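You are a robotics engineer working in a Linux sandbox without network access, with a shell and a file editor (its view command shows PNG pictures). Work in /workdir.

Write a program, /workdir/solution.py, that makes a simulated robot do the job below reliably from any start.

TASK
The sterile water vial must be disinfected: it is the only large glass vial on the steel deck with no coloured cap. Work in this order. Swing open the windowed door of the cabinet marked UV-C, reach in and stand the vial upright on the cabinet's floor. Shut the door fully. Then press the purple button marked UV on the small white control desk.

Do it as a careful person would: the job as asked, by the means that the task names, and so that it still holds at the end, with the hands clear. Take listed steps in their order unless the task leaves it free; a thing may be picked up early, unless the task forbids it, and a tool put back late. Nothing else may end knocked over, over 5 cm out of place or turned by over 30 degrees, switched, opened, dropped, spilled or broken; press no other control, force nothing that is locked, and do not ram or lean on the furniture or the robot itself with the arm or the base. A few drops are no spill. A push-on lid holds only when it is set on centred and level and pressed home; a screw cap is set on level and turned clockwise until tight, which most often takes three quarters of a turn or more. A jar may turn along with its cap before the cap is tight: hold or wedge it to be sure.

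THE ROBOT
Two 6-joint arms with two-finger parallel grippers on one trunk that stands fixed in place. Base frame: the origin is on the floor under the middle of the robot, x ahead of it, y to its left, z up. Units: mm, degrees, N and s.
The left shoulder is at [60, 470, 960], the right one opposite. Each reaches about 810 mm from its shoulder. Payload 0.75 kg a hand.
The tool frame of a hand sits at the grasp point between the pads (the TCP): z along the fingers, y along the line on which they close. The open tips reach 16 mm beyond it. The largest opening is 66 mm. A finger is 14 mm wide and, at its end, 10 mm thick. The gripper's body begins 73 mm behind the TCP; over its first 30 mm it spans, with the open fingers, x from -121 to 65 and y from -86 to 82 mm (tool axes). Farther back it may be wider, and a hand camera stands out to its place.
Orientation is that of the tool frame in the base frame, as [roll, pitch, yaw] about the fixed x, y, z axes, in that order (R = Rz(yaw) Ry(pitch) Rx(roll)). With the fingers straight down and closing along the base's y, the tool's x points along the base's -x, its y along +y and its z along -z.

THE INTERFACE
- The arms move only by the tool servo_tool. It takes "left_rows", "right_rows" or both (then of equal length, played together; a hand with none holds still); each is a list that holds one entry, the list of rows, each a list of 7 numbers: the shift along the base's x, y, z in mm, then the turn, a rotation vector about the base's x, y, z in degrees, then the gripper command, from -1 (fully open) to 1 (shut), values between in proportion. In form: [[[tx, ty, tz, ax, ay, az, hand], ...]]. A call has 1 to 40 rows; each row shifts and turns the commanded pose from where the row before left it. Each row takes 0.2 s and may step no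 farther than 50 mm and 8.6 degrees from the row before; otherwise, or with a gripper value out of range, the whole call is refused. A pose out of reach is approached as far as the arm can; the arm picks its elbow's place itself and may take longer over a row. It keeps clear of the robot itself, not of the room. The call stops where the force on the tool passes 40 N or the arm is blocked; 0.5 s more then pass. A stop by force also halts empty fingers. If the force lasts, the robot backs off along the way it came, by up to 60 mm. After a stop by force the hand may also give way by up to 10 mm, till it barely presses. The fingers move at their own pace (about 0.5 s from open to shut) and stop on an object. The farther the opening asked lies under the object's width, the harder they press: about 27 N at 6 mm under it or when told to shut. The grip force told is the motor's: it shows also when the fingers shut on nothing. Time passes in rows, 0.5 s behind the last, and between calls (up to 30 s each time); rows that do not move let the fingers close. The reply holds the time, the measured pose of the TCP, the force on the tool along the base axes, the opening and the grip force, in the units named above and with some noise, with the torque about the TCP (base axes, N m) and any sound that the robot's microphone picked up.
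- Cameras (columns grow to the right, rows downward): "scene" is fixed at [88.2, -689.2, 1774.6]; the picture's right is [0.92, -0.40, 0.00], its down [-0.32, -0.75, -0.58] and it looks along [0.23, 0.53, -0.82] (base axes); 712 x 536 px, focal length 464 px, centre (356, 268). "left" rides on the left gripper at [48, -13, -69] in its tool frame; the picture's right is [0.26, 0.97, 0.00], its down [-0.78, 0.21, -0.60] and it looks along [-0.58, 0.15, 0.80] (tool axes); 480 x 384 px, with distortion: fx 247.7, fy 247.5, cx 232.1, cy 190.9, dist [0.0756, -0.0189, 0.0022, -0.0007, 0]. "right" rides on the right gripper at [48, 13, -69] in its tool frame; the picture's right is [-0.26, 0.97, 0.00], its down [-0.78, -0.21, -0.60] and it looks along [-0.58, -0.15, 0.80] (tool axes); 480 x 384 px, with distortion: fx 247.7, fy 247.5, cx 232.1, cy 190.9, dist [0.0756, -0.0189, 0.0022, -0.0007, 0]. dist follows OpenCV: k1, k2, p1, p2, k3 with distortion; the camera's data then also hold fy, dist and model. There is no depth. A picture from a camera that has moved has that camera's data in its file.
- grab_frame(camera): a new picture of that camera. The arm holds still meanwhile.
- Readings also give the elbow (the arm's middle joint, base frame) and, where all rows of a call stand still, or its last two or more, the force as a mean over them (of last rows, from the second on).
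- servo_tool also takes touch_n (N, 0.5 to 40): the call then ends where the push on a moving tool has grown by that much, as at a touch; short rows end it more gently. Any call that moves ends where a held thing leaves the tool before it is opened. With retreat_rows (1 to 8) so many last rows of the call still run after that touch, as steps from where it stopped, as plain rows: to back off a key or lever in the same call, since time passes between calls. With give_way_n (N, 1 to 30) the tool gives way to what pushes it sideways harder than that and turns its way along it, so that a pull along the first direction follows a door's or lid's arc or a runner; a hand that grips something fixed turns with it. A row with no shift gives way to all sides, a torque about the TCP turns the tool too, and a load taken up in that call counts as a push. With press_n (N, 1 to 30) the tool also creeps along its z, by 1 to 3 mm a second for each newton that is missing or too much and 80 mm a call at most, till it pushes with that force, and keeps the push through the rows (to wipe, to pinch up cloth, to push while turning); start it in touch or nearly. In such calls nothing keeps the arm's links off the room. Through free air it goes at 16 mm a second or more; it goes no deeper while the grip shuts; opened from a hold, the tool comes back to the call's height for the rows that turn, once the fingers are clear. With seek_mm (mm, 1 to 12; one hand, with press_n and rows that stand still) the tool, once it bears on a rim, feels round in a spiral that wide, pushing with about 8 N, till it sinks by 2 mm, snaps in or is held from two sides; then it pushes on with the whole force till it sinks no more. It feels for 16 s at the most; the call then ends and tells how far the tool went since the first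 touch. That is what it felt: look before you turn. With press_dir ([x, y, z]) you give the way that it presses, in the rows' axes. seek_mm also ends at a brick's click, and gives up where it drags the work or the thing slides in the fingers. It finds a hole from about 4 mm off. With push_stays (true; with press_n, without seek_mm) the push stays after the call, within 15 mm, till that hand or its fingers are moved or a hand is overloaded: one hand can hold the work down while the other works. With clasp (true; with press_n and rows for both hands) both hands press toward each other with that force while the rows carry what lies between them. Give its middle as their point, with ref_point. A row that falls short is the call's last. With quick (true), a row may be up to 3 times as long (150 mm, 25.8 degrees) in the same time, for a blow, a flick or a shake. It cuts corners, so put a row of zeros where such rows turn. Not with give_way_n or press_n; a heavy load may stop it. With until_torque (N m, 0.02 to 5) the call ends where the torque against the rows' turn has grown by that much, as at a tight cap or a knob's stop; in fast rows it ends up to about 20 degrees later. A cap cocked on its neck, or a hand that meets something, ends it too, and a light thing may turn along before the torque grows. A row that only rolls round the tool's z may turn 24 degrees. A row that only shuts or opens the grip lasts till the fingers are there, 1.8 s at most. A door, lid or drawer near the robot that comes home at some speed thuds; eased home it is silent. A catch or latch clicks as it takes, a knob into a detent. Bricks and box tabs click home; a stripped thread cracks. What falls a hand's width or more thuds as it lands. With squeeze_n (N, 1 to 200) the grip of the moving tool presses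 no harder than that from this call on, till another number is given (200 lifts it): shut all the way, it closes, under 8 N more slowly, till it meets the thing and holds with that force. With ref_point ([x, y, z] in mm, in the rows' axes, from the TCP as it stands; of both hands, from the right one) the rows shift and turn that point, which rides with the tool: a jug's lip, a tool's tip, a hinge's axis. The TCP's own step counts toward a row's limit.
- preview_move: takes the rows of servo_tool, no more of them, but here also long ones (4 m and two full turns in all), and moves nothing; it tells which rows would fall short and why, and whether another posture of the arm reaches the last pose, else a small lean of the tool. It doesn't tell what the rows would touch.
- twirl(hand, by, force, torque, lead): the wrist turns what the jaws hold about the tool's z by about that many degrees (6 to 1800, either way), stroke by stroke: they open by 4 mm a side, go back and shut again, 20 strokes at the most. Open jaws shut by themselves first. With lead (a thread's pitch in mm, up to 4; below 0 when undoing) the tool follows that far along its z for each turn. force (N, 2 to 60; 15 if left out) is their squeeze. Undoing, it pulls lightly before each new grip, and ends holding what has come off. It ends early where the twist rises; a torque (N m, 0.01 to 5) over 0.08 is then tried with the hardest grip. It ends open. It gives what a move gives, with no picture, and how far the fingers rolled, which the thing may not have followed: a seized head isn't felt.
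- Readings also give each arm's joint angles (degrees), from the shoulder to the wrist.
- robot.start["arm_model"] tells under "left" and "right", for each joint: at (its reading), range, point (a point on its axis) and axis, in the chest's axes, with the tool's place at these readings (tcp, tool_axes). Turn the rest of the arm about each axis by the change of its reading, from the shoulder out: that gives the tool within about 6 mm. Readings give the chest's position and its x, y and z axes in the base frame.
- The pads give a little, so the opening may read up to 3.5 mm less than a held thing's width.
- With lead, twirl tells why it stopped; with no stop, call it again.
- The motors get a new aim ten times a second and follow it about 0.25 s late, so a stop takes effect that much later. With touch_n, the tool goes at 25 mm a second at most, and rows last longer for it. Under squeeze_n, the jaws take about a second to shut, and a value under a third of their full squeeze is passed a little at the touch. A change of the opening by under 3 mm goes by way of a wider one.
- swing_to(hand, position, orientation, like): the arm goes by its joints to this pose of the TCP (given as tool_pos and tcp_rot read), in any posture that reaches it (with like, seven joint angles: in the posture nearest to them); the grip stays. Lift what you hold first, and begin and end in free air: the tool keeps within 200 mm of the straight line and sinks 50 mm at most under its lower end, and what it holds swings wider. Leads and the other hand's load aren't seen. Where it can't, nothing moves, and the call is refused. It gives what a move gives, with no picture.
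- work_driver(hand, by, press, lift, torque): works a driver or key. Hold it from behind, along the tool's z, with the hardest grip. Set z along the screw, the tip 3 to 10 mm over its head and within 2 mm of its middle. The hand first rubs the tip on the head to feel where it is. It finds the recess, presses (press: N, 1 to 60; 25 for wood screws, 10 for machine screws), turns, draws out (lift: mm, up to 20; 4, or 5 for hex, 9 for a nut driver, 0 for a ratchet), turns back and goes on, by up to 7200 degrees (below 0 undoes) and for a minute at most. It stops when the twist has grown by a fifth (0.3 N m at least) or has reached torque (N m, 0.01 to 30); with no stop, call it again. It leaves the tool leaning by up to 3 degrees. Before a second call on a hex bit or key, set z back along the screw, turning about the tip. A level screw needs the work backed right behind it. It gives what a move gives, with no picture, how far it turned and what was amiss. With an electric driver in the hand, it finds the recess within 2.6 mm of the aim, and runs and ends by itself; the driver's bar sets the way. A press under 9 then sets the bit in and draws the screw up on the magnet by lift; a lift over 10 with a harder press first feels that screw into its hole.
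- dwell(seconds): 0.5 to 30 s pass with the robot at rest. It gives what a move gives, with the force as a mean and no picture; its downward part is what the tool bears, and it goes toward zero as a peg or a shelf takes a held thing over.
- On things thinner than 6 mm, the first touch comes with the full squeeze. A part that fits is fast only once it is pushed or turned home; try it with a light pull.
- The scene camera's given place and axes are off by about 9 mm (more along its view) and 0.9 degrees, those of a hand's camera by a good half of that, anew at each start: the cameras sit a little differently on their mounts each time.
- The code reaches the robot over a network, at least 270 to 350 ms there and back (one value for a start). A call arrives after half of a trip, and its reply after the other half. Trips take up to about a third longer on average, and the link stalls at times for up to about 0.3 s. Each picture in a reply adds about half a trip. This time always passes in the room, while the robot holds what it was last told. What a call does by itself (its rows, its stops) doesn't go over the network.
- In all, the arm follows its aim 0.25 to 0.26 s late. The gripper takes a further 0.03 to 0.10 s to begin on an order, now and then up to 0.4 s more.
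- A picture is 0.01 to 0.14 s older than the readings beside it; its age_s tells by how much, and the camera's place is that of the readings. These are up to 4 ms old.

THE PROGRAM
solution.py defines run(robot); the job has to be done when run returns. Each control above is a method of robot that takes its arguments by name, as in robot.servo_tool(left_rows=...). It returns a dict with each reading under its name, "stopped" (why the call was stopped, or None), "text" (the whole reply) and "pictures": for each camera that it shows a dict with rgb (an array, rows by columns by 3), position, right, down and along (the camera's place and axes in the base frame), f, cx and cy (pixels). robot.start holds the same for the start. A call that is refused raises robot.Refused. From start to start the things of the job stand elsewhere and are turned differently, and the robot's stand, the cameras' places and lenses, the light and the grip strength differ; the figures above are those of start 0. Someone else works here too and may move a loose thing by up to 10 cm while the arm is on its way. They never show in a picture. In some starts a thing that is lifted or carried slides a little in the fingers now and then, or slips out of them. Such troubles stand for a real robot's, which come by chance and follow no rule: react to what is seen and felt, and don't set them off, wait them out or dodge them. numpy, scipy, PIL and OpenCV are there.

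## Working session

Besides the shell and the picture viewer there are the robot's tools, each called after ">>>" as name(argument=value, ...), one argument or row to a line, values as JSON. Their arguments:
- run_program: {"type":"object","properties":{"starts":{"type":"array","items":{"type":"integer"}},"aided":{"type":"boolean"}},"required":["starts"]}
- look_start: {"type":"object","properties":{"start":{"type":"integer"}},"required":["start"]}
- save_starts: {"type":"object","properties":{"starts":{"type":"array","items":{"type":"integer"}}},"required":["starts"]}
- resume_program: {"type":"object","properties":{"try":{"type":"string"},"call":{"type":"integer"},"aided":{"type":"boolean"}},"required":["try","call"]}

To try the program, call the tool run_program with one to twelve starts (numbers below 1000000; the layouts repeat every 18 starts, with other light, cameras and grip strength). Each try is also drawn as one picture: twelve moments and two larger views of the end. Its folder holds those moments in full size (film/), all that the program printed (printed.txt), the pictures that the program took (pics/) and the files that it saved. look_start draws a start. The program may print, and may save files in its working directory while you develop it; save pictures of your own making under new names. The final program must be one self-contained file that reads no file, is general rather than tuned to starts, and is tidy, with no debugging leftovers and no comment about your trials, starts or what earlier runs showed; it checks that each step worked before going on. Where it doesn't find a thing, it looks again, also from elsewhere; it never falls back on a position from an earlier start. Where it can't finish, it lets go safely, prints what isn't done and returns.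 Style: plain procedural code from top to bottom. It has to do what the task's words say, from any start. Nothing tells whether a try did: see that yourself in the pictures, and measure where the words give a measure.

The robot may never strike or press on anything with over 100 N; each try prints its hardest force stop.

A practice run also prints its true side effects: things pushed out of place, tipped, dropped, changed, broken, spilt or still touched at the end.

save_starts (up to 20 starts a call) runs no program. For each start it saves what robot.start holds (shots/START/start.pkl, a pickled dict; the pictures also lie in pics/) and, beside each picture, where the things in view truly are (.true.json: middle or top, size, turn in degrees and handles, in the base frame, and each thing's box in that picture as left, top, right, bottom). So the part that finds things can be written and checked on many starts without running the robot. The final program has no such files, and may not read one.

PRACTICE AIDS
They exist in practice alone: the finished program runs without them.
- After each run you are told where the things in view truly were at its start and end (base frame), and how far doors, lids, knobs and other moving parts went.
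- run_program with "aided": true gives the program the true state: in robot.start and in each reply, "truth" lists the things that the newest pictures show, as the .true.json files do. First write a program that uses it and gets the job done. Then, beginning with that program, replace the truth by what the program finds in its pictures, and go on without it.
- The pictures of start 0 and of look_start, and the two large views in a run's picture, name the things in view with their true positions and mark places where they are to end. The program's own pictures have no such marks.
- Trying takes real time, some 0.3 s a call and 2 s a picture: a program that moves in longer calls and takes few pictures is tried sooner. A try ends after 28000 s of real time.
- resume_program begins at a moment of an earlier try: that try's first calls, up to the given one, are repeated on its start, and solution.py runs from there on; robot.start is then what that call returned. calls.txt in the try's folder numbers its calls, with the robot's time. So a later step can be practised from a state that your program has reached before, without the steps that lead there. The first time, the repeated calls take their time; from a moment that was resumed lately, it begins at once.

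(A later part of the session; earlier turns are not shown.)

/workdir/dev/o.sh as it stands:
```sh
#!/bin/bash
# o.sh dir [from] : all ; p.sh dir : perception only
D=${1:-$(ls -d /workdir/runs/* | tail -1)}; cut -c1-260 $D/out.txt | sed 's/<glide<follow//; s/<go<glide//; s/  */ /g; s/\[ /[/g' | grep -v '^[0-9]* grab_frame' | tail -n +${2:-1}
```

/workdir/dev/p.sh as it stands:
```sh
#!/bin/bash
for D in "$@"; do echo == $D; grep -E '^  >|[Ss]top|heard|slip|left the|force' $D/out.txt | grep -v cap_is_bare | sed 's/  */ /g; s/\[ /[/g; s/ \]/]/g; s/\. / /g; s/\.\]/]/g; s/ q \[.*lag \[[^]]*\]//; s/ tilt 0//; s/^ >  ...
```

>>> run_program(
  starts=[130032,130033,130034,130035,130036,130040,130042,130045,130046,130047,130048,130049],
  aided=true,
)

```text
start 130032: the program ran to its end; ended at 226 s after 111 calls; force stops 0; side effects: none; picture: runs/025_start130032/film.png
truly, at the start (base frame, mm): ultraviolet cabinet door middle [500.0, -35.0, 930.0], turned to 0.0 degrees (shut 0.0, open 120.0); sterile water vial middle [446.0, 392.0, 833.0], turned -94.0 degrees; ultraviolet start button middle [511.0, 236.0, 822.0], slid to -0.0 (shut 0.0, open 4.0); label print button middle [511.0, 196.0, 822.0], slid to -0.0 (shut 0.0, open 4.0); carousel index button middle [511.0, 277.0, 822.0], slid to -0.0 (shut 0.0, open 4.0); right mixer button middle [511.0, 318.0, 822.0], slid to -0.0 (shut 0.0, open 4.0); left mixer button middle [511.0, 359.0, 822.0], slid to -0.0 (shut 0.0, open 4.0); mix time dial middle [573.0, 260.0, 828.0], turned to -60.0 degrees (shut -60.0, open 60.0); cell power switch middle [583.0, 350.0, 838.0], turned to 22.0 degrees (shut -22.0, open 22.0); spray bottle trigger middle [695.0, 260.0, 960.0], turned to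 -0.0 degrees (shut 0.0, open 20.0)
truly, at the end (base frame, mm): ultraviolet cabinet door middle [500.0, -35.0, 930.0], turned to -0.0 degrees (shut 0.0, open 120.0); ultraviolet start button middle [511.0, 236.0, 822.0], slid to -0.0 (shut 0.0, open 4.0); carousel index button middle [511.0, 277.0, 822.0], slid to -0.0 (shut 0.0, open 4.0); label print button middle [511.0, 196.0, 822.0], slid to -0.0 (shut 0.0, open 4.0); right mixer button middle [511.0, 318.0, 822.0], slid to -0.0 (shut 0.0, open 4.0); left mixer button middle [511.0, 359.0, 822.0], slid to -0.0 (shut 0.0, open 4.0); mix time dial middle [573.0, 260.0, 828.0], turned to -60.0 degrees (shut -60.0, open 60.0); cell power switch middle [583.0, 350.0, 838.0], turned to 22.0 degrees (shut -22.0, open 22.0); flip cap middle [553.0, 482.0, 893.0], turned -96.0 degrees; spray bottle trigger middle [695.0, 260.0, 960.0], turned to -0.0 degrees (shut 0.0, open 20.0); large meropenem vial middle [553.0, 482.0, 837.0], turned -96.0 degrees; flip cap middle [564.0, 550.0, 893.0], turned -111.0 degrees
truly, parts that move: ultraviolet cabinet door turns from 0 (shut) to 120 (open) degrees: 0 at the start, 0 to 81.6 on the way, -0 at the end; ultraviolet start button slides from 0 (shut) to 4 (open) mm: -0 at the start, -0 to 4 on the way, -0 at the end; label print button slides from 0 (shut) to 4 (open) mm: -0 at the start, -0 to -0 on the way, -0 at the end; carousel index button slides from 0 (shut) to 4 (open) mm: -0 at the start, -0 to -0 on the way, -0 at the end; right mixer button slides from 0 (shut) to 4 (open) mm: -0 at the start, -0 to -0 on the way, -0 at the end; left mixer button slides from 0 (shut) to 4 (open) mm: -0 at the start, -0 to -0 on the way, -0 at the end; mix time dial turns from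 -60 (shut) to 60 (open) degrees: -60 at the start, -60 to -60 on the way, -60 at the end; cell power switch turns from -22 (shut) to 22 (open) degrees: 22 at the start, 22 to 22 on the way, 22 at the end
The vial stands in the cabinet, the door is shut and the UV lamps are on.

start 130033: the program ran to its end; ended at 214 s after 105 calls; force stops 0; side effects: none; picture: runs/025_start130033/film.png
truly, at the start (base frame, mm): ultraviolet cabinet door middle [500.0, 15.0, 930.0], turned to 0.0 degrees (shut 0.0, open 120.0); sterile water vial middle [277.0, 303.0, 833.0], turned 104.0 degrees; ultraviolet start button middle [511.0, 286.0, 822.0], slid to -0.0 (shut 0.0, open 4.0); label print button middle [511.0, 246.0, 822.0], slid to -0.0 (shut 0.0, open 4.0); carousel index button middle [511.0, 327.0, 822.0], slid to -0.0 (shut 0.0, open 4.0); right mixer button middle [511.0, 368.0, 822.0], slid to -0.0 (shut 0.0, open 4.0); mix time dial middle [573.0, 310.0, 828.0], turned to -60.0 degrees (shut -60.0, open 60.0); left mixer button middle [511.0, 409.0, 822.0], slid to -0.0 (shut 0.0, open 4.0)
truly, at the end (base frame, mm): ultraviolet cabinet door middle [500.0, 15.0, 930.0], turned to -0.0 degrees (shut 0.0, open 120.0); ultraviolet start button middle [511.0, 286.0, 822.0], slid to -0.0 (shut 0.0, open 4.0); carousel index button middle [511.0, 327.0, 822.0], slid to -0.0 (shut 0.0, open 4.0); label print button middle [511.0, 246.0, 822.0], slid to -0.0 (shut 0.0, open 4.0); right mixer button middle [511.0, 368.0, 822.0], slid to -0.0 (shut 0.0, open 4.0); left mixer button middle [511.0, 409.0, 822.0], slid to -0.0 (shut 0.0, open 4.0); mix time dial middle [573.0, 310.0, 828.0], turned to -60.0 degrees (shut -60.0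, open 60.0); cell power switch middle [583.0, 400.0, 838.0], turned to 22.0 degrees (shut -22.0, open 22.0); flip cap middle [553.0, 532.0, 893.0], turned -96.0 degrees; spray bottle trigger middle [695.0, 310.0, 960.0], turned to -0.0 degrees (shut 0.0, open 20.0); large meropenem vial middle [553.0, 532.0, 837.0], turned -96.0 degrees; flip cap middle [564.0, 600.0, 893.0], turned -111.0 degrees
truly, parts that move: ultraviolet cabinet door turns from 0 (shut) to 120 (open) degrees: 0 at the start, 0 to 81.5 on the way, -0 at the end; ultraviolet start button slides from 0 (shut) to 4 (open) mm: -0 at the start, -0 to 4 on the way, -0 at the end; label print button slides from 0 (shut) to 4 (open) mm: -0 at the start, -0 to -0 on the way, -0 at the end; carousel index button slides from 0 (shut) to 4 (open) mm: -0 at the start, -0 to -0 on the way, -0 at the end; right mixer button slides from 0 (shut) to 4 (open) mm: -0 at the start, -0 to -0 on the way, -0 at the end; mix time dial turns from -60 (shut) to 60 (open) degrees: -60 at the start, -60 to -60 on the way, -60 at the end; left mixer button slides from 0 (shut) to 4 (open) mm: -0 at the start, -0 to -0 on the way, -0 at the end; cell power switch turns from -22 (shut) to 22 (open) degrees: 22 at the start, 22 to 22 on the way, 22 at the end
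The vial stands in the cabinet, the door is shut and the UV lamps are on.

start 130034: the program ran to its end; ended at 250 s after 127 calls; force stops 0; side effects: none; picture: runs/025_start130034/film.png
truly, at the start (base frame, mm): ultraviolet cabinet door middle [550.0, -85.0, 930.0], turned to 0.0 degrees (shut 0.0, open 120.0); sterile water vial middle [439.0, 251.0, 833.0], turned 93.0 degrees; ultraviolet start button middle [561.0, 187.0, 822.0], slid to -0.0 (shut 0.0, open 4.0); carousel index button middle [561.0, 227.0, 822.0], slid to -0.0 (shut 0.0, open 4.0); label print button middle [561.0, 146.0, 822.0], slid to -0.0 (shut 0.0, open 4.0); right mixer button middle [561.0, 268.0, 822.0], slid to -0.0 (shut 0.0, open 4.0); left mixer button middle [561.0, 309.0, 822.0], slid to -0.0 (shut 0.0, open 4.0); mix time dial middle [623.0, 210.0, 828.0], turned to -60.0 degrees (shut -60.0, open 60.0); cell power switch middle [633.0, 300.0, 838.0], turned to 22.0 degrees (shut -22.0, open 22.0); flip cap middle [603.0, 432.0, 893.0], turned -96.0 degrees; spray bottle trigger middle [745.0, 210.0, 960.0], turned to -0.0 degrees (shut 0.0, open 20.0); large meropenem vial middle [603.0, 432.0, 837.0], turned -96.0 degrees; flip cap middle [614.0, 500.0, 893.0], turned -111.0 degrees; spray bottle middle [750.0, 180.0, 892.0], turned -80.0 degrees; large ampicillin vial middle [614.0, 500.0, 837.0], turned -111.0 degrees
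truly, at the end (base frame, mm): ultraviolet cabinet door middle [550.0, -85.0, 930.0], turned to 0.0 degrees (shut 0.0, open 120.0); ultraviolet start button middle [561.0, 187.0, 822.0], slid to -0.0 (shut 0.0, open 4.0); carousel index button middle [561.0, 227.0, 822.0], slid to -0.0 (shut 0.0, open 4.0); label print button middle [561.0, 146.0, 822.0], slid to -0.0 (shut 0.0, open 4.0); right mixer button middle [561.0, 268.0, 822.0], slid to -0.0 (shut 0.0, open 4.0); left mixer button middle [561.0, 309.0, 822.0], slid to -0.0 (shut 0.0, open 4.0); mix time dial middle [623.0, 210.0, 828.0], turned to -60.0 degrees (shut -60.0, open 60.0); cell power switch middle [633.0, 300.0, 838.0], turned to 22.0 degrees (shut -22.0, open 22.0); flip cap middle [603.0, 432.0, 893.0], turned -96.0 degrees; spray bottle trigger middle [745.0, 210.0, 960.0], turned to -0.0 degrees (shut 0.0, open 20.0); large meropenem vial middle [603.0, 432.0, 837.0], turned -96.0 degrees; flip cap middle [614.0, 500.0, 893.0], turned -111.0 degrees
truly, parts that move: ultraviolet cabinet door turns from 0 (shut) to 120 (open) degrees: 0 at the start, 0 to 79.5 on the way, 0 at the end; ultraviolet start button slides from 0 (shut) to 4 (open) mm: -0 at the start, -0 to 4 on the way, -0 at the end; carousel index button slides from 0 (shut) to 4 (open) mm: -0 at the start, -0 to -0 on the way, -0 at the end; label print button slides from 0 (shut) to 4 (open) mm: -0 at the start, -0 to -0 on the way, -0 at the end; right mixer button slides from 0 (shut) to 4 (open) mm: -0 at the start, -0 to -0 on the way, -0 at the end; left mixer button slides from 0 (shut) to 4 (open) mm: -0 at the start, -0 to -0 on the way, -0 at the end; mix time dial turns from -60 (shut) to 60 (open) degrees: -60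 at the start, -60 to -60 on the way, -60 at the end; cell power switch turns from -22 (shut) to 22 (open) degrees: 22 at the start, 22 to 22 on the way, 22 at the end
The vial stands in the cabinet, the door is shut and the UV lamps are on.

start 130035: the program ran to its end; ended at 272 s after 127 calls; force stops 0; side effects: none; picture: runs/025_start130035/film.png
truly, at the start (base frame, mm): ultraviolet cabinet door middle [500.0, 15.0, 930.0], turned to 0.0 degrees (shut 0.0, open 120.0); sterile water vial middle [376.0, 460.0, 833.0], turned 132.0 degrees; ultraviolet start button middle [511.0, 286.0, 822.0], slid to -0.0 (shut 0.0, open 4.0); label print button middle [511.0, 246.0, 822.0], slid to -0.0 (shut 0.0, open 4.0); carousel index button middle [511.0, 327.0, 822.0], slid to -0.0 (shut 0.0, open 4.0); right mixer button middle [511.0, 368.0, 822.0], slid to -0.0 (shut 0.0, open 4.0); mix time dial middle [573.0, 310.0, 828.0], turned to -60.0 degrees (shut -60.0, open 60.0)
truly, at the end (base frame, mm): ultraviolet cabinet door middle [500.0, 15.0, 930.0], turned to -0.0 degrees (shut 0.0, open 120.0); ultraviolet start button middle [511.0, 286.0, 822.0], slid to -0.0 (shut 0.0, open 4.0); carousel index button middle [511.0, 327.0, 822.0], slid to -0.0 (shut 0.0, open 4.0); label print button middle [511.0, 246.0, 822.0], slid to -0.0 (shut 0.0, open 4.0); right mixer button middle [511.0, 368.0, 822.0], slid to -0.0 (shut 0.0, open 4.0); left mixer button middle [511.0, 409.0, 822.0], slid to -0.0 (shut 0.0, open 4.0); mix time dial middle [573.0, 310.0, 828.0], turned to -60.0 degrees (shut -60.0, open 60.0); cell power switch middle [583.0, 400.0, 838.0], turned to 22.0 degrees (shut -22.0, open 22.0); flip cap middle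 [553.0, 532.0, 893.0], turned -96.0 degrees; spray bottle trigger middle [695.0, 310.0, 960.0], turned to -0.0 degrees (shut 0.0, open 20.0); large meropenem vial middle [553.0, 532.0, 837.0], turned -96.0 degrees; flip cap middle [564.0, 600.0, 893.0], turned -111.0 degrees
truly, parts that move: ultraviolet cabinet door turns from 0 (shut) to 120 (open) degrees: 0 at the start, 0 to 80.2 on the way, -0 at the end; ultraviolet start button slides from 0 (shut) to 4 (open) mm: -0 at the start, -0 to 4 on the way, -0 at the end; label print button slides from 0 (shut) to 4 (open) mm: -0 at the start, -0 to -0 on the way, -0 at the end; carousel index button slides from 0 (shut) to 4 (open) mm: -0 at the start, -0 to -0 on the way, -0 at the end; right mixer button slides from 0 (shut) to 4 (open) mm: -0 at the start, -0 to -0 on the way, -0 at the end; mix time dial turns from -60 (shut) to 60 (open) degrees: -60 at the start, -60 to -60 on the way, -60 at the end; left mixer button slides from 0 (shut) to 4 (open) mm: -0 at the start, -0 to -0 on the way, -0 at the end; cell power switch turns from -22 (shut) to 22 (open) degrees: 22 at the start, 22 to 22 on the way, 22 at the end
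The vial stands in the cabinet, the door is shut and the UV lamps are on.

start 130036: the program ran to its end; ended at 306 s after 156 calls; force stops 0; side effects: none; picture: runs/025_start130036/film.png
truly, at the start (base frame, mm): ultraviolet cabinet door middle [500.0, -135.0, 930.0], turned to 0.0 degrees (shut 0.0, open 120.0); sterile water vial middle [446.0, 241.0, 833.0], turned 21.0 degrees; ultraviolet start button middle [511.0, 137.0, 822.0], slid to -0.0 (shut 0.0, open 4.0); label print button middle [511.0, 96.0, 822.0], slid to -0.0 (shut 0.0, open 4.0); carousel index button middle [511.0, 177.0, 822.0], slid to -0.0 (shut 0.0, open 4.0); right mixer button middle [511.0, 218.0, 822.0], slid to -0.0 (shut 0.0, open 4.0); left mixer button middle [511.0, 259.0, 822.0], slid to -0.0 (shut 0.0, open 4.0); mix time dial middle [573.0, 160.0, 828.0], turned to -60.0 degrees (shut -60.0, open 60.0); cell power switch middle [583.0, 250.0, 838.0], turned to 22.0 degrees (shut -22.0, open 22.0); spray bottle trigger middle [695.0, 160.0, 960.0], turned to -0.0 degrees (shut 0.0, open 20.0)
truly, at the end (base frame, mm): ultraviolet cabinet door middle [500.0, -135.0, 930.0], turned to -0.0 degrees (shut 0.0, open 120.0); ultraviolet start button middle [511.0, 137.0, 822.0], slid to -0.0 (shut 0.0, open 4.0); carousel index button middle [511.0, 177.0, 822.0], slid to -0.0 (shut 0.0, open 4.0); label print button middle [511.0, 96.0, 822.0], slid to -0.0 (shut 0.0, open 4.0); right mixer button middle [511.0, 218.0, 822.0], slid to -0.0 (shut 0.0, open 4.0); left mixer button middle [511.0, 259.0, 822.0], slid to -0.0 (shut 0.0, open 4.0); mix time dial middle [573.0, 160.0, 828.0], turned to -60.0 degrees (shut -60.0, open 60.0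); cell power switch middle [583.0, 250.0, 838.0], turned to 22.0 degrees (shut -22.0, open 22.0); flip cap middle [553.0, 382.0, 893.0], turned -96.0 degrees; spray bottle trigger middle [695.0, 160.0, 960.0], turned to -0.0 degrees (shut 0.0, open 20.0); large meropenem vial middle [553.0, 382.0, 837.0], turned -96.0 degrees; flip cap middle [564.0, 450.0, 893.0], turned -111.0 degrees
truly, parts that move: ultraviolet cabinet door turns from 0 (shut) to 120 (open) degrees: 0 at the start, 0 to 80.1 on the way, -0 at the end; ultraviolet start button slides from 0 (shut) to 4 (open) mm: -0 at the start, -0 to 4 on the way, -0 at the end; label print button slides from 0 (shut) to 4 (open) mm: -0 at the start, -0 to -0 on the way, -0 at the end; carousel index button slides from 0 (shut) to 4 (open) mm: -0 at the start, -0 to -0 on the way, -0 at the end; right mixer button slides from 0 (shut) to 4 (open) mm: -0 at the start, -0 to -0 on the way, -0 at the end; left mixer button slides from 0 (shut) to 4 (open) mm: -0 at the start, -0 to -0 on the way, -0 at the end; mix time dial turns from -60 (shut) to 60 (open) degrees: -60 at the start, -60 to -60 on the way, -60 at the end; cell power switch turns from -22 (shut) to 22 (open) degrees: 22 at the start, 22 to 22 on the way, 22 at the end
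The vial stands in the cabinet, the door is shut and the UV lamps are on.

start 130040: the program ran to its end; ended at 242 s after 117 calls; force stops 0; side effects: none; picture: runs/025_start130040/film.png
truly, at the start (base frame, mm): ultraviolet cabinet door middle [500.0, -35.0, 930.0], turned to 0.0 degrees (shut 0.0, open 120.0); sterile water vial middle [297.0, 225.0, 833.0], turned 68.0 degrees; ultraviolet start button middle [511.0, 237.0, 822.0], slid to -0.0 (shut 0.0, open 4.0); label print button middle [511.0, 196.0, 822.0], slid to -0.0 (shut 0.0, open 4.0); carousel index button middle [511.0, 277.0, 822.0], slid to -0.0 (shut 0.0, open 4.0); right mixer button middle [511.0, 318.0, 822.0], slid to -0.0 (shut 0.0, open 4.0); left mixer button middle [511.0, 359.0, 822.0], slid to -0.0 (shut 0.0, open 4.0); mix time dial middle [573.0, 260.0, 828.0], turned to -60.0 degrees (shut -60.0, open 60.0); cell power switch middle [583.0, 350.0, 838.0], turned to 22.0 degrees (shut -22.0, open 22.0); spray bottle trigger middle [695.0, 260.0, 960.0], turned to -0.0 degrees (shut 0.0, open 20.0); flip cap middle [553.0, 482.0, 893.0], turned -96.0 degrees; large meropenem vial middle [553.0, 482.0, 837.0], turned -96.0 degrees; spray bottle middle [700.0, 230.0, 892.0], turned -80.0 degrees; flip cap middle [564.0, 550.0, 893.0], turned -111.0 degrees
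truly, at the end (base frame, mm): ultraviolet cabinet door middle [500.0, -35.0, 930.0], turned to -0.0 degrees (shut 0.0, open 120.0); ultraviolet start button middle [511.0, 237.0, 822.0], slid to -0.0 (shut 0.0, open 4.0); carousel index button middle [511.0, 277.0, 822.0], slid to -0.0 (shut 0.0, open 4.0); right mixer button middle [511.0, 318.0, 822.0], slid to -0.0 (shut 0.0, open 4.0); label print button middle [511.0, 196.0, 822.0], slid to -0.0 (shut 0.0, open 4.0); left mixer button middle [511.0, 359.0, 822.0], slid to -0.0 (shut 0.0, open 4.0); mix time dial middle [573.0, 260.0, 828.0], turned to -60.0 degrees (shut -60.0, open 60.0); cell power switch middle [583.0, 350.0, 838.0], turned to 22.0 degrees (shut -22.0, open 22.0); flip cap middle [553.0, 482.0, 893.0], turned -96.0 degrees; spray bottle trigger middle [695.0, 260.0, 960.0], turned to -0.0 degrees (shut 0.0, open 20.0); large meropenem vial middle [553.0, 482.0, 837.0], turned -96.0 degrees; flip cap middle [564.0, 550.0, 893.0], turned -111.0 degrees
truly, parts that move: ultraviolet cabinet door turns from 0 (shut) to 120 (open) degrees: 0 at the start, 0 to 79.6 on the way, -0 at the end; ultraviolet start button slides from 0 (shut) to 4 (open) mm: -0 at the start, -0 to 4 on the way, -0 at the end; label print button slides from 0 (shut) to 4 (open) mm: -0 at the start, -0 to -0 on the way, -0 at the end; carousel index button slides from 0 (shut) to 4 (open) mm: -0 at the start, -0 to -0 on the way, -0 at the end; right mixer button slides from 0 (shut) to 4 (open) mm: -0 at the start, -0 to -0 on the way, -0 at the end; left mixer button slides from 0 (shut) to 4 (open) mm: -0 at the start, -0 to -0 on the way, -0 at the end; mix time dial turns from -60 (shut) to 60 (open) degrees: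 -60 at the start, -60 to -60 on the way, -60 at the end; cell power switch turns from -22 (shut) to 22 (open) degrees: 22 at the start, 22 to 22 on the way, 22 at the end
The vial stands in the cabinet, the door is shut and the UV lamps are on.

start 130042: the program ran to its end; ended at 334 s after 164 calls; force stops 0; side effects: none; picture: runs/025_start130042/film.png
truly, at the start (base frame, mm): ultraviolet cabinet door middle [500.0, -35.0, 930.0], turned to 0.0 degrees (shut 0.0, open 120.0); sterile water vial middle [301.0, 167.0, 833.0], turned -48.0 degrees; ultraviolet start button middle [511.0, 236.0, 822.0], slid to -0.0 (shut 0.0, open 4.0); label print button middle [511.0, 196.0, 822.0], slid to -0.0 (shut 0.0, open 4.0); carousel index button middle [511.0, 277.0, 822.0], slid to -0.0 (shut 0.0, open 4.0); right mixer button middle [511.0, 318.0, 822.0], slid to -0.0 (shut 0.0, open 4.0); mix time dial middle [573.0, 260.0, 828.0], turned to -60.0 degrees (shut -60.0, open 60.0); left mixer button middle [511.0, 359.0, 822.0], slid to -0.0 (shut 0.0, open 4.0)
truly, at the end (base frame, mm): ultraviolet cabinet door middle [500.0, -35.0, 930.0], turned to -0.0 degrees (shut 0.0, open 120.0); ultraviolet start button middle [511.0, 236.0, 822.0], slid to -0.0 (shut 0.0, open 4.0); carousel index button middle [511.0, 277.0, 822.0], slid to -0.0 (shut 0.0, open 4.0); label print button middle [511.0, 196.0, 822.0], slid to -0.0 (shut 0.0, open 4.0); right mixer button middle [511.0, 318.0, 822.0], slid to -0.0 (shut 0.0, open 4.0); left mixer button middle [511.0, 359.0, 822.0], slid to -0.0 (shut 0.0, open 4.0); mix time dial middle [573.0, 260.0, 828.0], turned to -60.0 degrees (shut -60.0, open 60.0); cell power switch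 middle [583.0, 350.0, 838.0], turned to 22.0 degrees (shut -22.0, open 22.0); flip cap middle [553.0, 482.0, 893.0], turned -96.0 degrees; spray bottle trigger middle [695.0, 260.0, 960.0], turned to -0.0 degrees (shut 0.0, open 20.0); large meropenem vial middle [553.0, 482.0, 837.0], turned -96.0 degrees; flip cap middle [564.0, 550.0, 893.0], turned -111.0 degrees
truly, parts that move: ultraviolet cabinet door turns from 0 (shut) to 120 (open) degrees: 0 at the start, 0 to 80.2 on the way, -0 at the end; ultraviolet start button slides from 0 (shut) to 4 (open) mm: -0 at the start, -0 to 4 on the way, -0 at the end; label print button slides from 0 (shut) to 4 (open) mm: -0 at the start, -0 to -0 on the way, -0 at the end; carousel index button slides from 0 (shut) to 4 (open) mm: -0 at the start, -0 to -0 on the way, -0 at the end; right mixer button slides from 0 (shut) to 4 (open) mm: -0 at the start, -0 to -0 on the way, -0 at the end; mix time dial turns from -60 (shut) to 60 (open) degrees: -60 at the start, -60 to -60 on the way, -60 at the end; left mixer button slides from 0 (shut) to 4 (open) mm: -0 at the start, -0 to -0 on the way, -0 at the end; cell power switch turns from -22 (shut) to 22 (open) degrees: 22 at the start, 22 to 22 on the way, 22 at the end
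The vial stands in the cabinet, the door is shut and the UV lamps are on.

start 130045: the program ran to its end; ended at 300 s after 146 calls; force stops 0; side effects: none; picture: runs/025_start130045/film.png
truly, at the start (base frame, mm): ultraviolet cabinet door middle [500.0, -135.0, 930.0], turned to 0.0 degrees (shut 0.0, open 120.0); sterile water vial middle [360.0, 124.0, 833.0], turned 31.0 degrees; ultraviolet start button middle [511.0, 137.0, 822.0], slid to -0.0 (shut 0.0, open 4.0); label print button middle [511.0, 96.0, 822.0], slid to -0.0 (shut 0.0, open 4.0); carousel index button middle [511.0, 177.0, 822.0], slid to -0.0 (shut 0.0, open 4.0); right mixer button middle [511.0, 218.0, 822.0], slid to -0.0 (shut 0.0, open 4.0); left mixer button middle [511.0, 259.0, 822.0], slid to -0.0 (shut 0.0, open 4.0); mix time dial middle [573.0, 160.0, 828.0], turned to -60.0 degrees (shut -60.0, open 60.0); cell power switch middle [583.0, 250.0, 838.0], turned to 22.0 degrees (shut -22.0, open 22.0); spray bottle trigger middle [695.0, 160.0, 960.0], turned to -0.0 degrees (shut 0.0, open 20.0)
truly, at the end (base frame, mm): ultraviolet cabinet door middle [500.0, -135.0, 930.0], turned to -0.0 degrees (shut 0.0, open 120.0); ultraviolet start button middle [511.0, 137.0, 822.0], slid to -0.0 (shut 0.0, open 4.0); carousel index button middle [511.0, 177.0, 822.0], slid to -0.0 (shut 0.0, open 4.0); label print button middle [511.0, 96.0, 822.0], slid to -0.0 (shut 0.0, open 4.0); right mixer button middle [511.0, 218.0, 822.0], slid to -0.0 (shut 0.0, open 4.0); left mixer button middle [511.0, 259.0, 822.0], slid to -0.0 (shut 0.0, open 4.0); mix time dial middle [573.0, 160.0, 828.0], turned to -60.0 degrees (shut -60.0, open 60.0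); cell power switch middle [583.0, 250.0, 838.0], turned to 22.0 degrees (shut -22.0, open 22.0); flip cap middle [553.0, 382.0, 893.0], turned -96.0 degrees; spray bottle trigger middle [695.0, 160.0, 960.0], turned to -0.0 degrees (shut 0.0, open 20.0); large meropenem vial middle [553.0, 382.0, 837.0], turned -96.0 degrees; flip cap middle [564.0, 450.0, 893.0], turned -111.0 degrees
truly, parts that move: ultraviolet cabinet door turns from 0 (shut) to 120 (open) degrees: 0 at the start, 0 to 81.2 on the way, -0 at the end; ultraviolet start button slides from 0 (shut) to 4 (open) mm: -0 at the start, -0 to 4 on the way, -0 at the end; label print button slides from 0 (shut) to 4 (open) mm: -0 at the start, -0 to -0 on the way, -0 at the end; carousel index button slides from 0 (shut) to 4 (open) mm: -0 at the start, -0 to -0 on the way, -0 at the end; right mixer button slides from 0 (shut) to 4 (open) mm: -0 at the start, -0 to -0 on the way, -0 at the end; left mixer button slides from 0 (shut) to 4 (open) mm: -0 at the start, -0 to -0 on the way, -0 at the end; mix time dial turns from -60 (shut) to 60 (open) degrees: -60 at the start, -60 to -60 on the way, -60 at the end; cell power switch turns from -22 (shut) to 22 (open) degrees: 22 at the start, 22 to 22 on the way, 22 at the end
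The vial stands in the cabinet, the door is shut and the UV lamps are on.

start 130046: the program ran to its end; ended at 376 s after 185 calls; force stops 0; side effects: none; picture: runs/025_start130046/film.png
truly, at the start (base frame, mm): ultraviolet cabinet door middle [550.0, -85.0, 930.0], turned to 0.0 degrees (shut 0.0, open 120.0); sterile water vial middle [320.0, 153.0, 833.0], turned 89.0 degrees; ultraviolet start button middle [561.0, 187.0, 822.0], slid to -0.0 (shut 0.0, open 4.0); label print button middle [561.0, 146.0, 822.0], slid to -0.0 (shut 0.0, open 4.0); carousel index button middle [561.0, 227.0, 822.0], slid to -0.0 (shut 0.0, open 4.0); right mixer button middle [561.0, 268.0, 822.0], slid to -0.0 (shut 0.0, open 4.0); left mixer button middle [561.0, 309.0, 822.0], slid to -0.0 (shut 0.0, open 4.0); mix time dial middle [623.0, 210.0, 828.0], turned to -60.0 degrees (shut -60.0, open 60.0)
truly, at the end (base frame, mm): ultraviolet cabinet door middle [550.0, -85.0, 930.0], turned to -0.0 degrees (shut 0.0, open 120.0); ultraviolet start button middle [561.0, 187.0, 822.0], slid to -0.0 (shut 0.0, open 4.0); carousel index button middle [561.0, 227.0, 822.0], slid to -0.0 (shut 0.0, open 4.0); label print button middle [561.0, 146.0, 822.0], slid to -0.0 (shut 0.0, open 4.0); right mixer button middle [561.0, 268.0, 822.0], slid to -0.0 (shut 0.0, open 4.0); left mixer button middle [561.0, 309.0, 822.0], slid to -0.0 (shut 0.0, open 4.0); mix time dial middle [623.0, 210.0, 828.0], turned to -60.0 degrees (shut -60.0, open 60.0); cell power switch middle [633.0, 300.0, 838.0], turned to 22.0 degrees (shut -22.0, open 22.0); flip cap middle [603.0, 432.0, 893.0], turned -96.0 degrees; spray bottle trigger middle [745.0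, 210.0, 960.0], turned to -0.0 degrees (shut 0.0, open 20.0); large meropenem vial middle [603.0, 432.0, 837.0], turned -96.0 degrees; flip cap middle [614.0, 500.0, 893.0], turned -111.0 degrees
truly, parts that move: ultraviolet cabinet door turns from 0 (shut) to 120 (open) degrees: 0 at the start, 0 to 80.9 on the way, -0 at the end; ultraviolet start button slides from 0 (shut) to 4 (open) mm: -0 at the start, -0 to 4 on the way, -0 at the end; label print button slides from 0 (shut) to 4 (open) mm: -0 at the start, -0 to -0 on the way, -0 at the end; carousel index button slides from 0 (shut) to 4 (open) mm: -0 at the start, -0 to -0 on the way, -0 at the end; right mixer button slides from 0 (shut) to 4 (open) mm: -0 at the start, -0 to -0 on the way, -0 at the end; left mixer button slides from 0 (shut) to 4 (open) mm: -0 at the start, -0 to -0 on the way, -0 at the end; mix time dial turns from -60 (shut) to 60 (open) degrees: -60 at the start, -60 to -60 on the way, -60 at the end; cell power switch turns from -22 (shut) to 22 (open) degrees: 22 at the start, 22 to 22 on the way, 22 at the end
The vial stands in the cabinet, the door is shut and the UV lamps are on.

start 130047: the program ran to its end; ended at 218 s after 109 calls; force stops 0; side effects: vial shelf tipped; picture: runs/025_start130047/film.png
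truly, at the start (base frame, mm): ultraviolet cabinet door middle [550.0, -85.0, 930.0], turned to 0.0 degrees (shut 0.0, open 120.0); sterile water vial middle [327.0, 169.0, 833.0], turned 2.0 degrees; ultraviolet start button middle [561.0, 187.0, 822.0], slid to -0.0 (shut 0.0, open 4.0); label print button middle [561.0, 146.0, 822.0], slid to -0.0 (shut 0.0, open 4.0); carousel index button middle [561.0, 227.0, 822.0], slid to -0.0 (shut 0.0, open 4.0); right mixer button middle [561.0, 268.0, 822.0], slid to -0.0 (shut 0.0, open 4.0); left mixer button middle [561.0, 309.0, 822.0], slid to -0.0 (shut 0.0, open 4.0); mix time dial middle [623.0, 210.0, 828.0], turned to -60.0 degrees (shut -60.0, open 60.0); cell power switch middle [633.0, 300.0, 838.0], turned to 22.0 degrees (shut -22.0, open 22.0); flip cap middle [603.0, 432.0, 893.0], turned -96.0 degrees; spray bottle trigger middle [745.0, 210.0, 960.0], turned to -0.0 degrees (shut 0.0, open 20.0)
truly, at the end (base frame, mm): ultraviolet cabinet door middle [397.0, -202.0, 930.0], turned to 79.7 degrees (shut 0.0, open 120.0); sterile water vial middle [505.0, -5.0, 804.0], turned 87.0 degrees; ultraviolet start button middle [561.0, 187.0, 822.0], slid to -0.0 (shut 0.0, open 4.0); label print button middle [561.0, 146.0, 822.0], slid to -0.0 (shut 0.0, open 4.0); carousel index button middle [561.0, 227.0, 822.0], slid to -0.0 (shut 0.0, open 4.0); right mixer button middle [561.0, 268.0, 822.0], slid to -0.0 (shut 0.0, open 4.0); left mixer button middle [561.0, 309.0, 822.0], slid to -0.0 (shut 0.0, open 4.0); mix time dial middle [623.0, 210.0, 828.0], turned to -60.0 degrees (shut -60.0, open 60.0); cell power switch middle [633.0, 300.0, 838.0], turned to 22.0 degrees (shut -22.0, open 22.0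); spray bottle trigger middle [745.0, 210.0, 960.0], turned to -0.0 degrees (shut 0.0, open 20.0)
truly, parts that move: ultraviolet cabinet door turns from 0 (shut) to 120 (open) degrees: 0 at the start, 0 to 79.8 on the way, 79.7 at the end; ultraviolet start button slides from 0 (shut) to 4 (open) mm: -0 at the start, -0 to -0 on the way, -0 at the end; label print button slides from 0 (shut) to 4 (open) mm: -0 at the start, -0 to -0 on the way, -0 at the end; carousel index button slides from 0 (shut) to 4 (open) mm: -0 at the start, -0 to -0 on the way, -0 at the end; right mixer button slides from 0 (shut) to 4 (open) mm: -0 at the start, -0 to -0 on the way, -0 at the end; left mixer button slides from 0 (shut) to 4 (open) mm: -0 at the start, -0 to -0 on the way, -0 at the end; mix time dial turns from -60 (shut) to 60 (open) degrees: -60 at the start, -60 to -60 on the way, -60 at the end; cell power switch turns from -22 (shut) to 22 (open) degrees: 22 at the start, 22 to 22 on the way, 22 at the end
Stopped: no vial without a coloured cap was seen standing on the deck. Not done: stand the vial inside, shut the door, press the UV button.

start 130048: the program ran to its end; ended at 294 s after 148 calls; force stops 0; side effects: none; picture: runs/025_start130048/film.png
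truly, at the start (base frame, mm): ultraviolet cabinet door middle [500.0, -135.0, 930.0], turned to 0.0 degrees (shut 0.0, open 120.0); sterile water vial middle [382.0, 304.0, 833.0], turned -136.0 degrees; ultraviolet start button middle [511.0, 136.0, 822.0], slid to -0.0 (shut 0.0, open 4.0); label print button middle [511.0, 96.0, 822.0], slid to -0.0 (shut 0.0, open 4.0); carousel index button middle [511.0, 177.0, 822.0], slid to -0.0 (shut 0.0, open 4.0); right mixer button middle [511.0, 218.0, 822.0], slid to -0.0 (shut 0.0, open 4.0); left mixer button middle [511.0, 259.0, 822.0], slid to -0.0 (shut 0.0, open 4.0); mix time dial middle [573.0, 160.0, 828.0], turned to -60.0 degrees (shut -60.0, open 60.0); cell power switch middle [583.0, 250.0, 838.0], turned to 22.0 degrees (shut -22.0, open 22.0); spray bottle trigger middle [695.0, 160.0, 960.0], turned to -0.0 degrees (shut 0.0, open 20.0)
truly, at the end (base frame, mm): ultraviolet cabinet door middle [500.0, -135.0, 930.0], turned to -0.0 degrees (shut 0.0, open 120.0); ultraviolet start button middle [511.0, 136.0, 822.0], slid to -0.0 (shut 0.0, open 4.0); carousel index button middle [511.0, 177.0, 822.0], slid to -0.0 (shut 0.0, open 4.0); label print button middle [511.0, 96.0, 822.0], slid to -0.0 (shut 0.0, open 4.0); right mixer button middle [511.0, 218.0, 822.0], slid to -0.0 (shut 0.0, open 4.0); left mixer button middle [511.0, 259.0, 822.0], slid to -0.0 (shut 0.0, open 4.0); mix time dial middle [573.0, 160.0, 828.0], turned to -60.0 degrees (shut -60.0, open 60.0); cell power switch middle [583.0, 250.0, 838.0], turned to 22.0 degrees (shut -22.0, open 22.0); flip cap middle [553.0, 382.0, 893.0], turned -96.0 degrees; spray bottle trigger middle [695.0, 160.0, 960.0], turned to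 -0.0 degrees (shut 0.0, open 20.0); large meropenem vial middle [553.0, 382.0, 837.0], turned -96.0 degrees; flip cap middle [564.0, 450.0, 893.0], turned -111.0 degrees
truly, parts that move: ultraviolet cabinet door turns from 0 (shut) to 120 (open) degrees: 0 at the start, 0 to 79.3 on the way, -0 at the end; ultraviolet start button slides from 0 (shut) to 4 (open) mm: -0 at the start, -0 to 4 on the way, -0 at the end; label print button slides from 0 (shut) to 4 (open) mm: -0 at the start, -0 to -0 on the way, -0 at the end; carousel index button slides from 0 (shut) to 4 (open) mm: -0 at the start, -0 to -0 on the way, -0 at the end; right mixer button slides from 0 (shut) to 4 (open) mm: -0 at the start, -0 to -0 on the way, -0 at the end; left mixer button slides from 0 (shut) to 4 (open) mm: -0 at the start, -0 to -0 on the way, -0 at the end; mix time dial turns from -60 (shut) to 60 (open) degrees: -60 at the start, -60 to -60 on the way, -60 at the end; cell power switch turns from -22 (shut) to 22 (open) degrees: 22 at the start, 22 to 22 on the way, 22 at the end
The vial stands in the cabinet, the door is shut and the UV lamps are on.

start 130049: the program ran to its end; ended at 418 s after 198 calls; force stops 0; side effects: none; picture: runs/025_start130049/film.png
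truly, at the start (base frame, mm): ultraviolet cabinet door middle [550.0, -85.0, 930.0], turned to 0.0 degrees (shut 0.0, open 120.0); sterile water vial middle [431.0, 382.0, 833.0], turned 2.0 degrees; ultraviolet start button middle [561.0, 186.0, 822.0], slid to -0.0 (shut 0.0, open 4.0); label print button middle [561.0, 146.0, 822.0], slid to -0.0 (shut 0.0, open 4.0); carousel index button middle [561.0, 227.0, 822.0], slid to -0.0 (shut 0.0, open 4.0); right mixer button middle [561.0, 268.0, 822.0], slid to -0.0 (shut 0.0, open 4.0); left mixer button middle [561.0, 309.0, 822.0], slid to -0.0 (shut 0.0, open 4.0); mix time dial middle [623.0, 210.0, 828.0], turned to -60.0 degrees (shut -60.0, open 60.0); cell power switch middle [633.0, 300.0, 838.0], turned to 22.0 degrees (shut -22.0, open 22.0); flip cap middle [603.0, 432.0, 893.0], turned -96.0 degrees; spray bottle trigger middle [745.0, 210.0, 960.0], turned to -0.0 degrees (shut 0.0, open 20.0)
truly, at the end (base frame, mm): ultraviolet cabinet door middle [550.0, -85.0, 930.0], turned to 0.0 degrees (shut 0.0, open 120.0); ultraviolet start button middle [561.0, 186.0, 822.0], slid to -0.0 (shut 0.0, open 4.0); carousel index button middle [561.0, 227.0, 822.0], slid to -0.0 (shut 0.0, open 4.0); label print button middle [561.0, 146.0, 822.0], slid to -0.0 (shut 0.0, open 4.0); right mixer button middle [561.0, 268.0, 822.0], slid to -0.0 (shut 0.0, open 4.0); left mixer button middle [561.0, 309.0, 822.0], slid to -0.0 (shut 0.0, open 4.0); mix time dial middle [623.0, 210.0, 828.0], turned to -60.0 degrees (shut -60.0, open 60.0); cell power switch middle [633.0, 300.0, 838.0], turned to 22.0 degrees (shut -22.0, open 22.0); flip cap middle [603.0, 432.0, 893.0], turned -96.0 degrees; spray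 bottle trigger middle [745.0, 210.0, 960.0], turned to -0.0 degrees (shut 0.0, open 20.0); large meropenem vial middle [603.0, 432.0, 837.0], turned -96.0 degrees; flip cap middle [614.0, 500.0, 893.0], turned -111.0 degrees
truly, parts that move: ultraviolet cabinet door turns from 0 (shut) to 120 (open) degrees: 0 at the start, 0 to 79.8 on the way, 0 at the end; ultraviolet start button slides from 0 (shut) to 4 (open) mm: -0 at the start, -0 to 4 on the way, -0 at the end; label print button slides from 0 (shut) to 4 (open) mm: -0 at the start, -0 to -0 on the way, -0 at the end; carousel index button slides from 0 (shut) to 4 (open) mm: -0 at the start, -0 to -0 on the way, -0 at the end; right mixer button slides from 0 (shut) to 4 (open) mm: -0 at the start, -0 to -0 on the way, -0 at the end; left mixer button slides from 0 (shut) to 4 (open) mm: -0 at the start, -0 to -0 on the way, -0 at the end; mix time dial turns from -60 (shut) to 60 (open) degrees: -60 at the start, -60 to -60 on the way, -60 at the end; cell power switch turns from -22 (shut) to 22 (open) degrees: 22 at the start, 22 to 22 on the way, 22 at the end
The vial stands in the cabinet, the door is shut and the UV lamps are on.
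```

```bash
cd /workdir; dev/p.sh runs/025_* | sed 's/mount [lr] [^;]*;//g; s/\(on_deck [^;]*;\)\{1,\}on_deck/on_deck/g; s/\(near [^;]*;\)\{3\}near/near/g' | cut -c1-1000; for r in 46 47; do echo; dev/o.sh runs/025_start1300$r | grep -A9 'FAKE SLIP' | cut -c1-200; done
```

```text
== runs/025_start130032
SCEN 0 fake handle;on_deck [-48.4 576.8] 0.54=[-48 577];FAKE HANDLE;see_door_angle 33.49;on_deck [-48.8 577.2] 0.54=[-48 577];plan_grasp 10 20;near [-49.7 577.6 779.2] 0.35=[-48 577];in_hand [4.5 61.3 18.4] 0.44=[-50 580 792] tilt 1;in_hand [3.9 61.3 17.6] 0.5=[-45 184 836];in_hand [5.7 60.1 18.4] 0.48=[61 167 831];near [84.8 163 808.8] 0.46=[87 161 810];click;see_door_angle -0.0;window_glow 1.12;click;window_glow 2.29;
== runs/025_start130033
SCEN 1 fake ajar;on_deck [-215.2 438.4] 0.66=[-217 438];plan_grasp -90 20;near [-213.4 441 779.8] 0.5=[-217 438];in_hand [1.2 58 18.4] 0.5=[-213 438 795] tilt 1;in_hand [2.7 56.2 17.2] 0.56=[-44 184 837] tilt 1;in_hand [5.4 55 16] 0.51=[62 166 831] tilt 3;near [84.9 164.7 810.6] 0.49=[85 163 810];FAKE AJAR;click;see_door_angle -0.2;window_glow 1.07;click;window_glow 2.63;
== runs/025_start130034
SCEN 2 fake button;on_deck [-105.6 486.4] 0.65=[-105 486];plan_grasp 0 20;near [-101.9 487.2 778.4] 0.43=[-105 486];in_hand [4.8 59.2 20] 0.48=[-105 490 790] tilt 1;in_hand [4.5 59.2 18.8] 0.59=[-46 221 832];in_hand [4.5 58.9 18.4] 0.59=[29 203 828] tilt 1;near [49 200.3 804.6] 0.47=[55 198 810];near [90.9 190.2 809.2] 0.51=[87 190 810];click;see_door_angle -0.0;window_glow 0.95;window_glow 0.94;click;window_glow 2.08;
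== runs/025_start130035
SCEN 3 off [(-45, 10)];on_deck [-117.2 594.8] 0.7=[-118 595];FAKE OFFSET (-45, 10);plan_grasp -50 20;near [-119 597.6 782.6] 0.41=[-118 595];on_deck [-118 596] 0.68=[-118 595];plan_grasp 30 20;near [-119.1 596.5] 0.43=[-118 595];in_hand [3.9 60.1 18] 0.47=[-121 598 795];in_hand [3.9 59.2 17.6] 0.6=[-44 184 836] tilt 1;in_hand [4.5 58.6 17.6] 0.58=[61 166 829];near [84.8 165.1 808.2] 0.49=[87 163 810];click;see_door_angle -0.0;window_glow 1.18;click;window_glow 2.45;
== runs/025_start130036
SCEN 4 slip ;on_deck [-46.4 525.6] 0.51=[-48 526];plan_grasp 0 20;near [-40.2 529.5 784] 0.29=[-48 526];in_hand [9 58.6 18] 0.33=[-50 527 790] tilt 1;FAKE SLIP 8 19;in_hand [3.6 82.9 17.6] 0.45=[-46 224 811] tilt 1;on_deck [-97.2 250.8] 0.63=[-98 251];plan_grasp 0 20;near [-95.8 251.4 779.8] 0.46=[-98 251];in_hand [5.1 60.4 18.8] 0.45=[-98 253 782] tilt 2;in_hand [4.5 60.4 17.2] 0.54=[-46 223 834];in_hand [4.8 60.4 18.4] 0.55=[20 202 826];near [49.9 191 811.2] 0.51=[44 193 810];near [73.7 180.9 811.6] 0.56=[68 183 810];click;see_door_angle 0.2;window_glow 1.08;click;window_glow 2.42;
== runs/025_start130040
SCEN 8 slip ;on_deck [-196.4 410.8] 0.66=[-197 410];plan_grasp -75 20;near [-193.8 411.9 780.6] 0.47=[-197 410];in_hand [5.7 59.2 18.8] 0.44=[-198 412 792] tilt 1;in_hand [5.1 58.9 18.8] 0.49=[-44 181 835] tilt 1;FAKE SLIP 7 12;near [115 161.1 810] 0.54=[117 160 810];click;see_door_angle 0.2;window_glow 1.02;click;window_glow 2.32;
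== runs/025_start130042
SCEN 10 slip ;on_deck [-192 353.6] 0.6=[-193 352];plan_grasp -75 20;near [-191.3 355.9 778.6] 0.47=[-193 352];FAKE SLIP 1 4;in_hand [8.7 72.4 18] 0.5=[-197 351];on_deck [-194 352] 0.62=[-196 351];plan_grasp -75 20;near [-193.7 354.6 778.8] 0.45=[-196 351];in_hand [7.5 57.1 17.6] 0.47=[-201 351 794];FAKE SLIP 7 17;in_hand [22.5 68.2 40.4] 0.25=[-92 190 814] tilt 1;in_hand [22.8 68.2 40.4] 0.23=[15 175 810] tilt 1;near [121.2 152.9 813.8] 0.55=[117 156 810];click;see_door_angle -0.0;window_glow 1.08;click;window_glow 2.07;
== runs/025_start130045
SCEN 13 after (-120, 255);on_deck [-133.2 409.2] 0.66=[-134 409];plan_grasp -40 20;near [-132.2 410.8] 0.44=[-134 409];RELOCATED [-120 255];on_deck [-118.8 251.2] 0.62=[-120 252];plan_grasp -25 20;near [-121.6 253.9 776.8] 0.48=[-120 252];in_hand [10.5 59.2 17.6] 0.52=[-120 253 782] tilt 2;in_hand [9.3 59.8 17.2] 0.51=[-42 220 835];in_hand [10.2 59.2 17.6] 0.51=[24 198 828];near [44.2 193.4 807.4] 0.45=[50 191 810];near [64 185.8 811.2] 0.45=[67 184 810];click;see_door_angle -0.0;window_glow 1.64;click;window_glow 3.54;
== runs/025_start130046
SCEN 14 slip ;on_deck [-223.2 388.8] 0.64=[-224 388];plan_grasp -65 20;near [-222.6 392.4 777.4] 0.46=[-224 388];in_hand [8.4 55.9 18] 0.44=[-228 388 793];FAKE SLIP 2 6;on_deck [-52 224] 0.67=[-52 223];plan_grasp 0 20;near [-54.1 223.7 777.4] 0.49=[-52 223];in_hand [9.9 58.3 16.8] 0.51=[-53 225 781] tilt 1;on_deck [-36.4 223.6] 0.73=[-37 223];plan_grasp 0 20;near [-35.2 225.4 780.6] 0.46=[-37 223];in_hand [7.2 58 17.6] 0.49=[-38 225 781] tilt 1;in_hand [8.4 54.4 16] 0.53=[-41 218 835] tilt 3;in_hand [7.8 54.4 16] 0.54=[33 201 827] tilt 2;near [56 197.5 810.8] 0.45=[57 196 810];near [75.4 192.6 811] 0.51=[77 192 810];click;see_door_angle -0.2;window_glow 0.94;click, click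;window_glow 2.06;
== runs/025_start130047
SCEN 15 slip ;on_deck [-216 404.8] 0.56=[-217 404];plan_grasp -70 20;near [-219.8 408.4 778.8] 0.45=[-217 404];in_hand [10.5 56.2 19.6] 0.43=[-219 404 794];in_hand [7.5 57.7 18.4] 0.44=[-40 214 836] tilt 1;FAKE SLIP 7 10;near [60.7 221.1 814.6] 0.19=[-39 230 768] tilt 88;near [39.1 222.3 813.6] 0.18=[-39 230 768] tilt 88;near [90.4 231.9 807.6] 0.2=[-39 230 768] tilt 88;on_deck [-54.4 245.6] 0.28=[-39 230 768] tilt 88;
== runs/025_start130048
SCEN 16 slip ;on_deck [-110 590.4] 0.67=[-112 589];plan_grasp 0 20;near [-112.7 587.4 782.8] 0.33=[-112 589];in_hand [3.3 54.1 18.8] 0.33=[-113 591 793] tilt 1;FAKE SLIP 4 6;on_deck [-67.2 200] 0.67=[-67 198];plan_grasp -5 20;near [-70.3 198.6 776] 0.49=[-67 198];in_hand [6 61 18] 0.46=[-68 200] tilt 1;in_hand [7.2 60.4 18.4] 0.52=[-42 221 836] tilt 1;in_hand [7.2 60.4 18.4] 0.5=[28 201 829];near [47.3 198.2 806] 0.51=[54 196 810];near [78.6 187.7 808.4] 0.54=[81 185 810];click;see_door_angle -0.2;window_glow 1.14;click;window_glow 2.46;
== runs/025_start130049
SCEN 17 before (-220, 240);on_deck [-111.6 617.6] 0.59=[-113 617];plan_grasp 10 20;near [-111.2 617.5] 0.44=[-113 617];RELOCATED [-220 240];on_deck [-223.2 241.6] 0.61=[-222 241];plan_grasp -60 20;near [-220.2 241.6 780.4] 0.42=[-222 241];in_hand [4.5 55.9 19.2] 0.47=[-227 442 793] tilt 1;on_deck [-223.2 445.2] 0.61=[-224 444];plan_grasp -70 20;near [-222.8 447.9 777.2] 0.46=[-224 444];in_hand [4.5 58.3 18.8] 0.46=[-225 445 793];in_hand [4.5 58.3 19.2] 0.51=[-45 220 833];in_hand [4.2 58 18.4] 0.51=[30 203 828];near [50.1 198.8 813.8] 0.48=[56 197 810];near [93.3 188.2 811.2] 0.52=[87 190 810];click;see_door_angle -0.0;window_glow 1.08;click;window_glow 2.4;

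 > FAKE SLIP 2 6
64 131 stand_vial_inside<carry_in<go l [-51.6 219.9 894.7] [-12.3 19.6 -0.3] F [-10 16 4] w 50.9 0.3 q [62 47 76 83 -47 -66] lag [-1 0 2] 
65 133 stand_vial_inside<carry_in<go l [-49.5 220.2 894.3] [-12.1 19.7 -0.2] F [-10 15 6] w 19.8 32.6 q [62 47 76 84 -47 -66] lag [1 1 -2] 
66 134 stand_vial_inside<carry_in<go l [-49.1 220.4 894.3] [-12.3 19.7 -0.4] F [2 -7 6] w 19.8 33.3 q [62 47 76 84 -47 -66] lag [0 2 -5] 
67 135 stand_vial_inside<carry_in<go l [-49. 222. 893.7] [-11.8 19.7 -0.2] F [5 -10 8] w 19.8 33.3 q [62 47 76 84 -47 -66] lag [-1 3 -8] 
68 137 stand_vial_inside<set_jaws l [-50.6 225.7 882.7] [-11.3 20.7 1.1] F [0 0 4] w 65.9 0.0 q [62 48 77 84 -47 -67] lag [-2 2 -11] 
69 139 stand_vial_inside<take_vial<find_vial l [-62. 229.7 933.7] [-10.4 22.2 2.8] F [1 -1 -8] w 65.9 0.0 q [63 41 78 92 -48 -78] lag [-2 2 -11] 
70 144 stand_vial_inside<take_vial<find_vial l [-149.7 439.9 1057.1] [-0.3 9.4 -0.9] F [7 -12 -4] w 65.9 0.1 q [64 -1 126 80 -64 -57] lag [0 -1 6] 
71 147 stand_vial_inside<take_vial<find_vial l [-152. 321.2 1091.4] [-32.4 10.4 -21.1] F [-7 10 -2] w 65.9 0.1 q [61 0 117 61 -32 -36] lag [0 -1 -1] 
72 150 stand_vial_inside<take_vial<find_vial l [-196. 432.7 1093. ] [-12.4 77.6 -2.5] F [-8 8 -8] w 65.9 0.1 q [49 0 86 -10 86 44] lag [-1 0 -2] 

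 > FAKE SLIP 7 10
68 140 stand_vial_inside<carry_in<go l [28.7 201.9 893.6] [-9.6 19. -0.5] F [-15 19 5] w 51.2 0.1 q [56 58 53 96 -46 -78] lag [0 0 3] 
69 141 stand_vial_inside<carry_in<go l [28.5 198.2 897.7] [-10.1 19.3 -0.4] F [-15 18 11] w 15.1 30.5 q [56 58 52 98 -46 -80] lag [2 2 -5] 
70 142 stand_vial_inside<carry_in<go l [28.1 200.7 897. ] [-9.5 19. -0.5] F [7 -17 12] w 16.0 31.3 q [56 58 52 97 -47 -79] lag [3 9 -15] 
71 144 stand_vial_inside<carry_in<go l [26.7 202.1 895.3] [-9.3 20.1 0.7] F [-9 5 14] w 16.2 31.3 q [56 58 52 99 -47 -81] lag [6 13 -15] 
72 145 stand_vial_inside<carry_in<go l [31.1 203.9 897.2] [-9. 19.9 -0. ] F [-19 15 15] w 16.2 30.0 q [56 58 52 99 -47 -81] lag [9 15 -15] 
73 147 stand_vial_inside<carry_in<go l [30.6 204.2 897.5] [-9.2 19.4 -0.3] F [-2 -10 15] w 16.2 30.6 q [56 58 52 98 -47 -80] lag [9 15 -15] 
74 148 stand_vial_inside<carry_in<go l [32.1 205.4 897.1] [-8.8 20.4 -0.2] F [-17 15 15] w 16.2 31.2 q [55 58 51 100 -47 -82] lag [9 15 -15] 
75 150 stand_vial_inside<carry_in<go l [31.3 204.8 897.2] [-9. 19.8 0. ] F [-2 -8 14] w 16.2 30.8 q [56 58 52 99 -47 -81] lag [7 14 -15] 
76 152 stand_vial_inside<set_jaws l [35. 215.9 870.9] [-7.5 21.8 1.1] F [5 -10 3] w 65.5 0.1 q [55 60 53 99 -47 -80] lag [6 14 -15] 
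```

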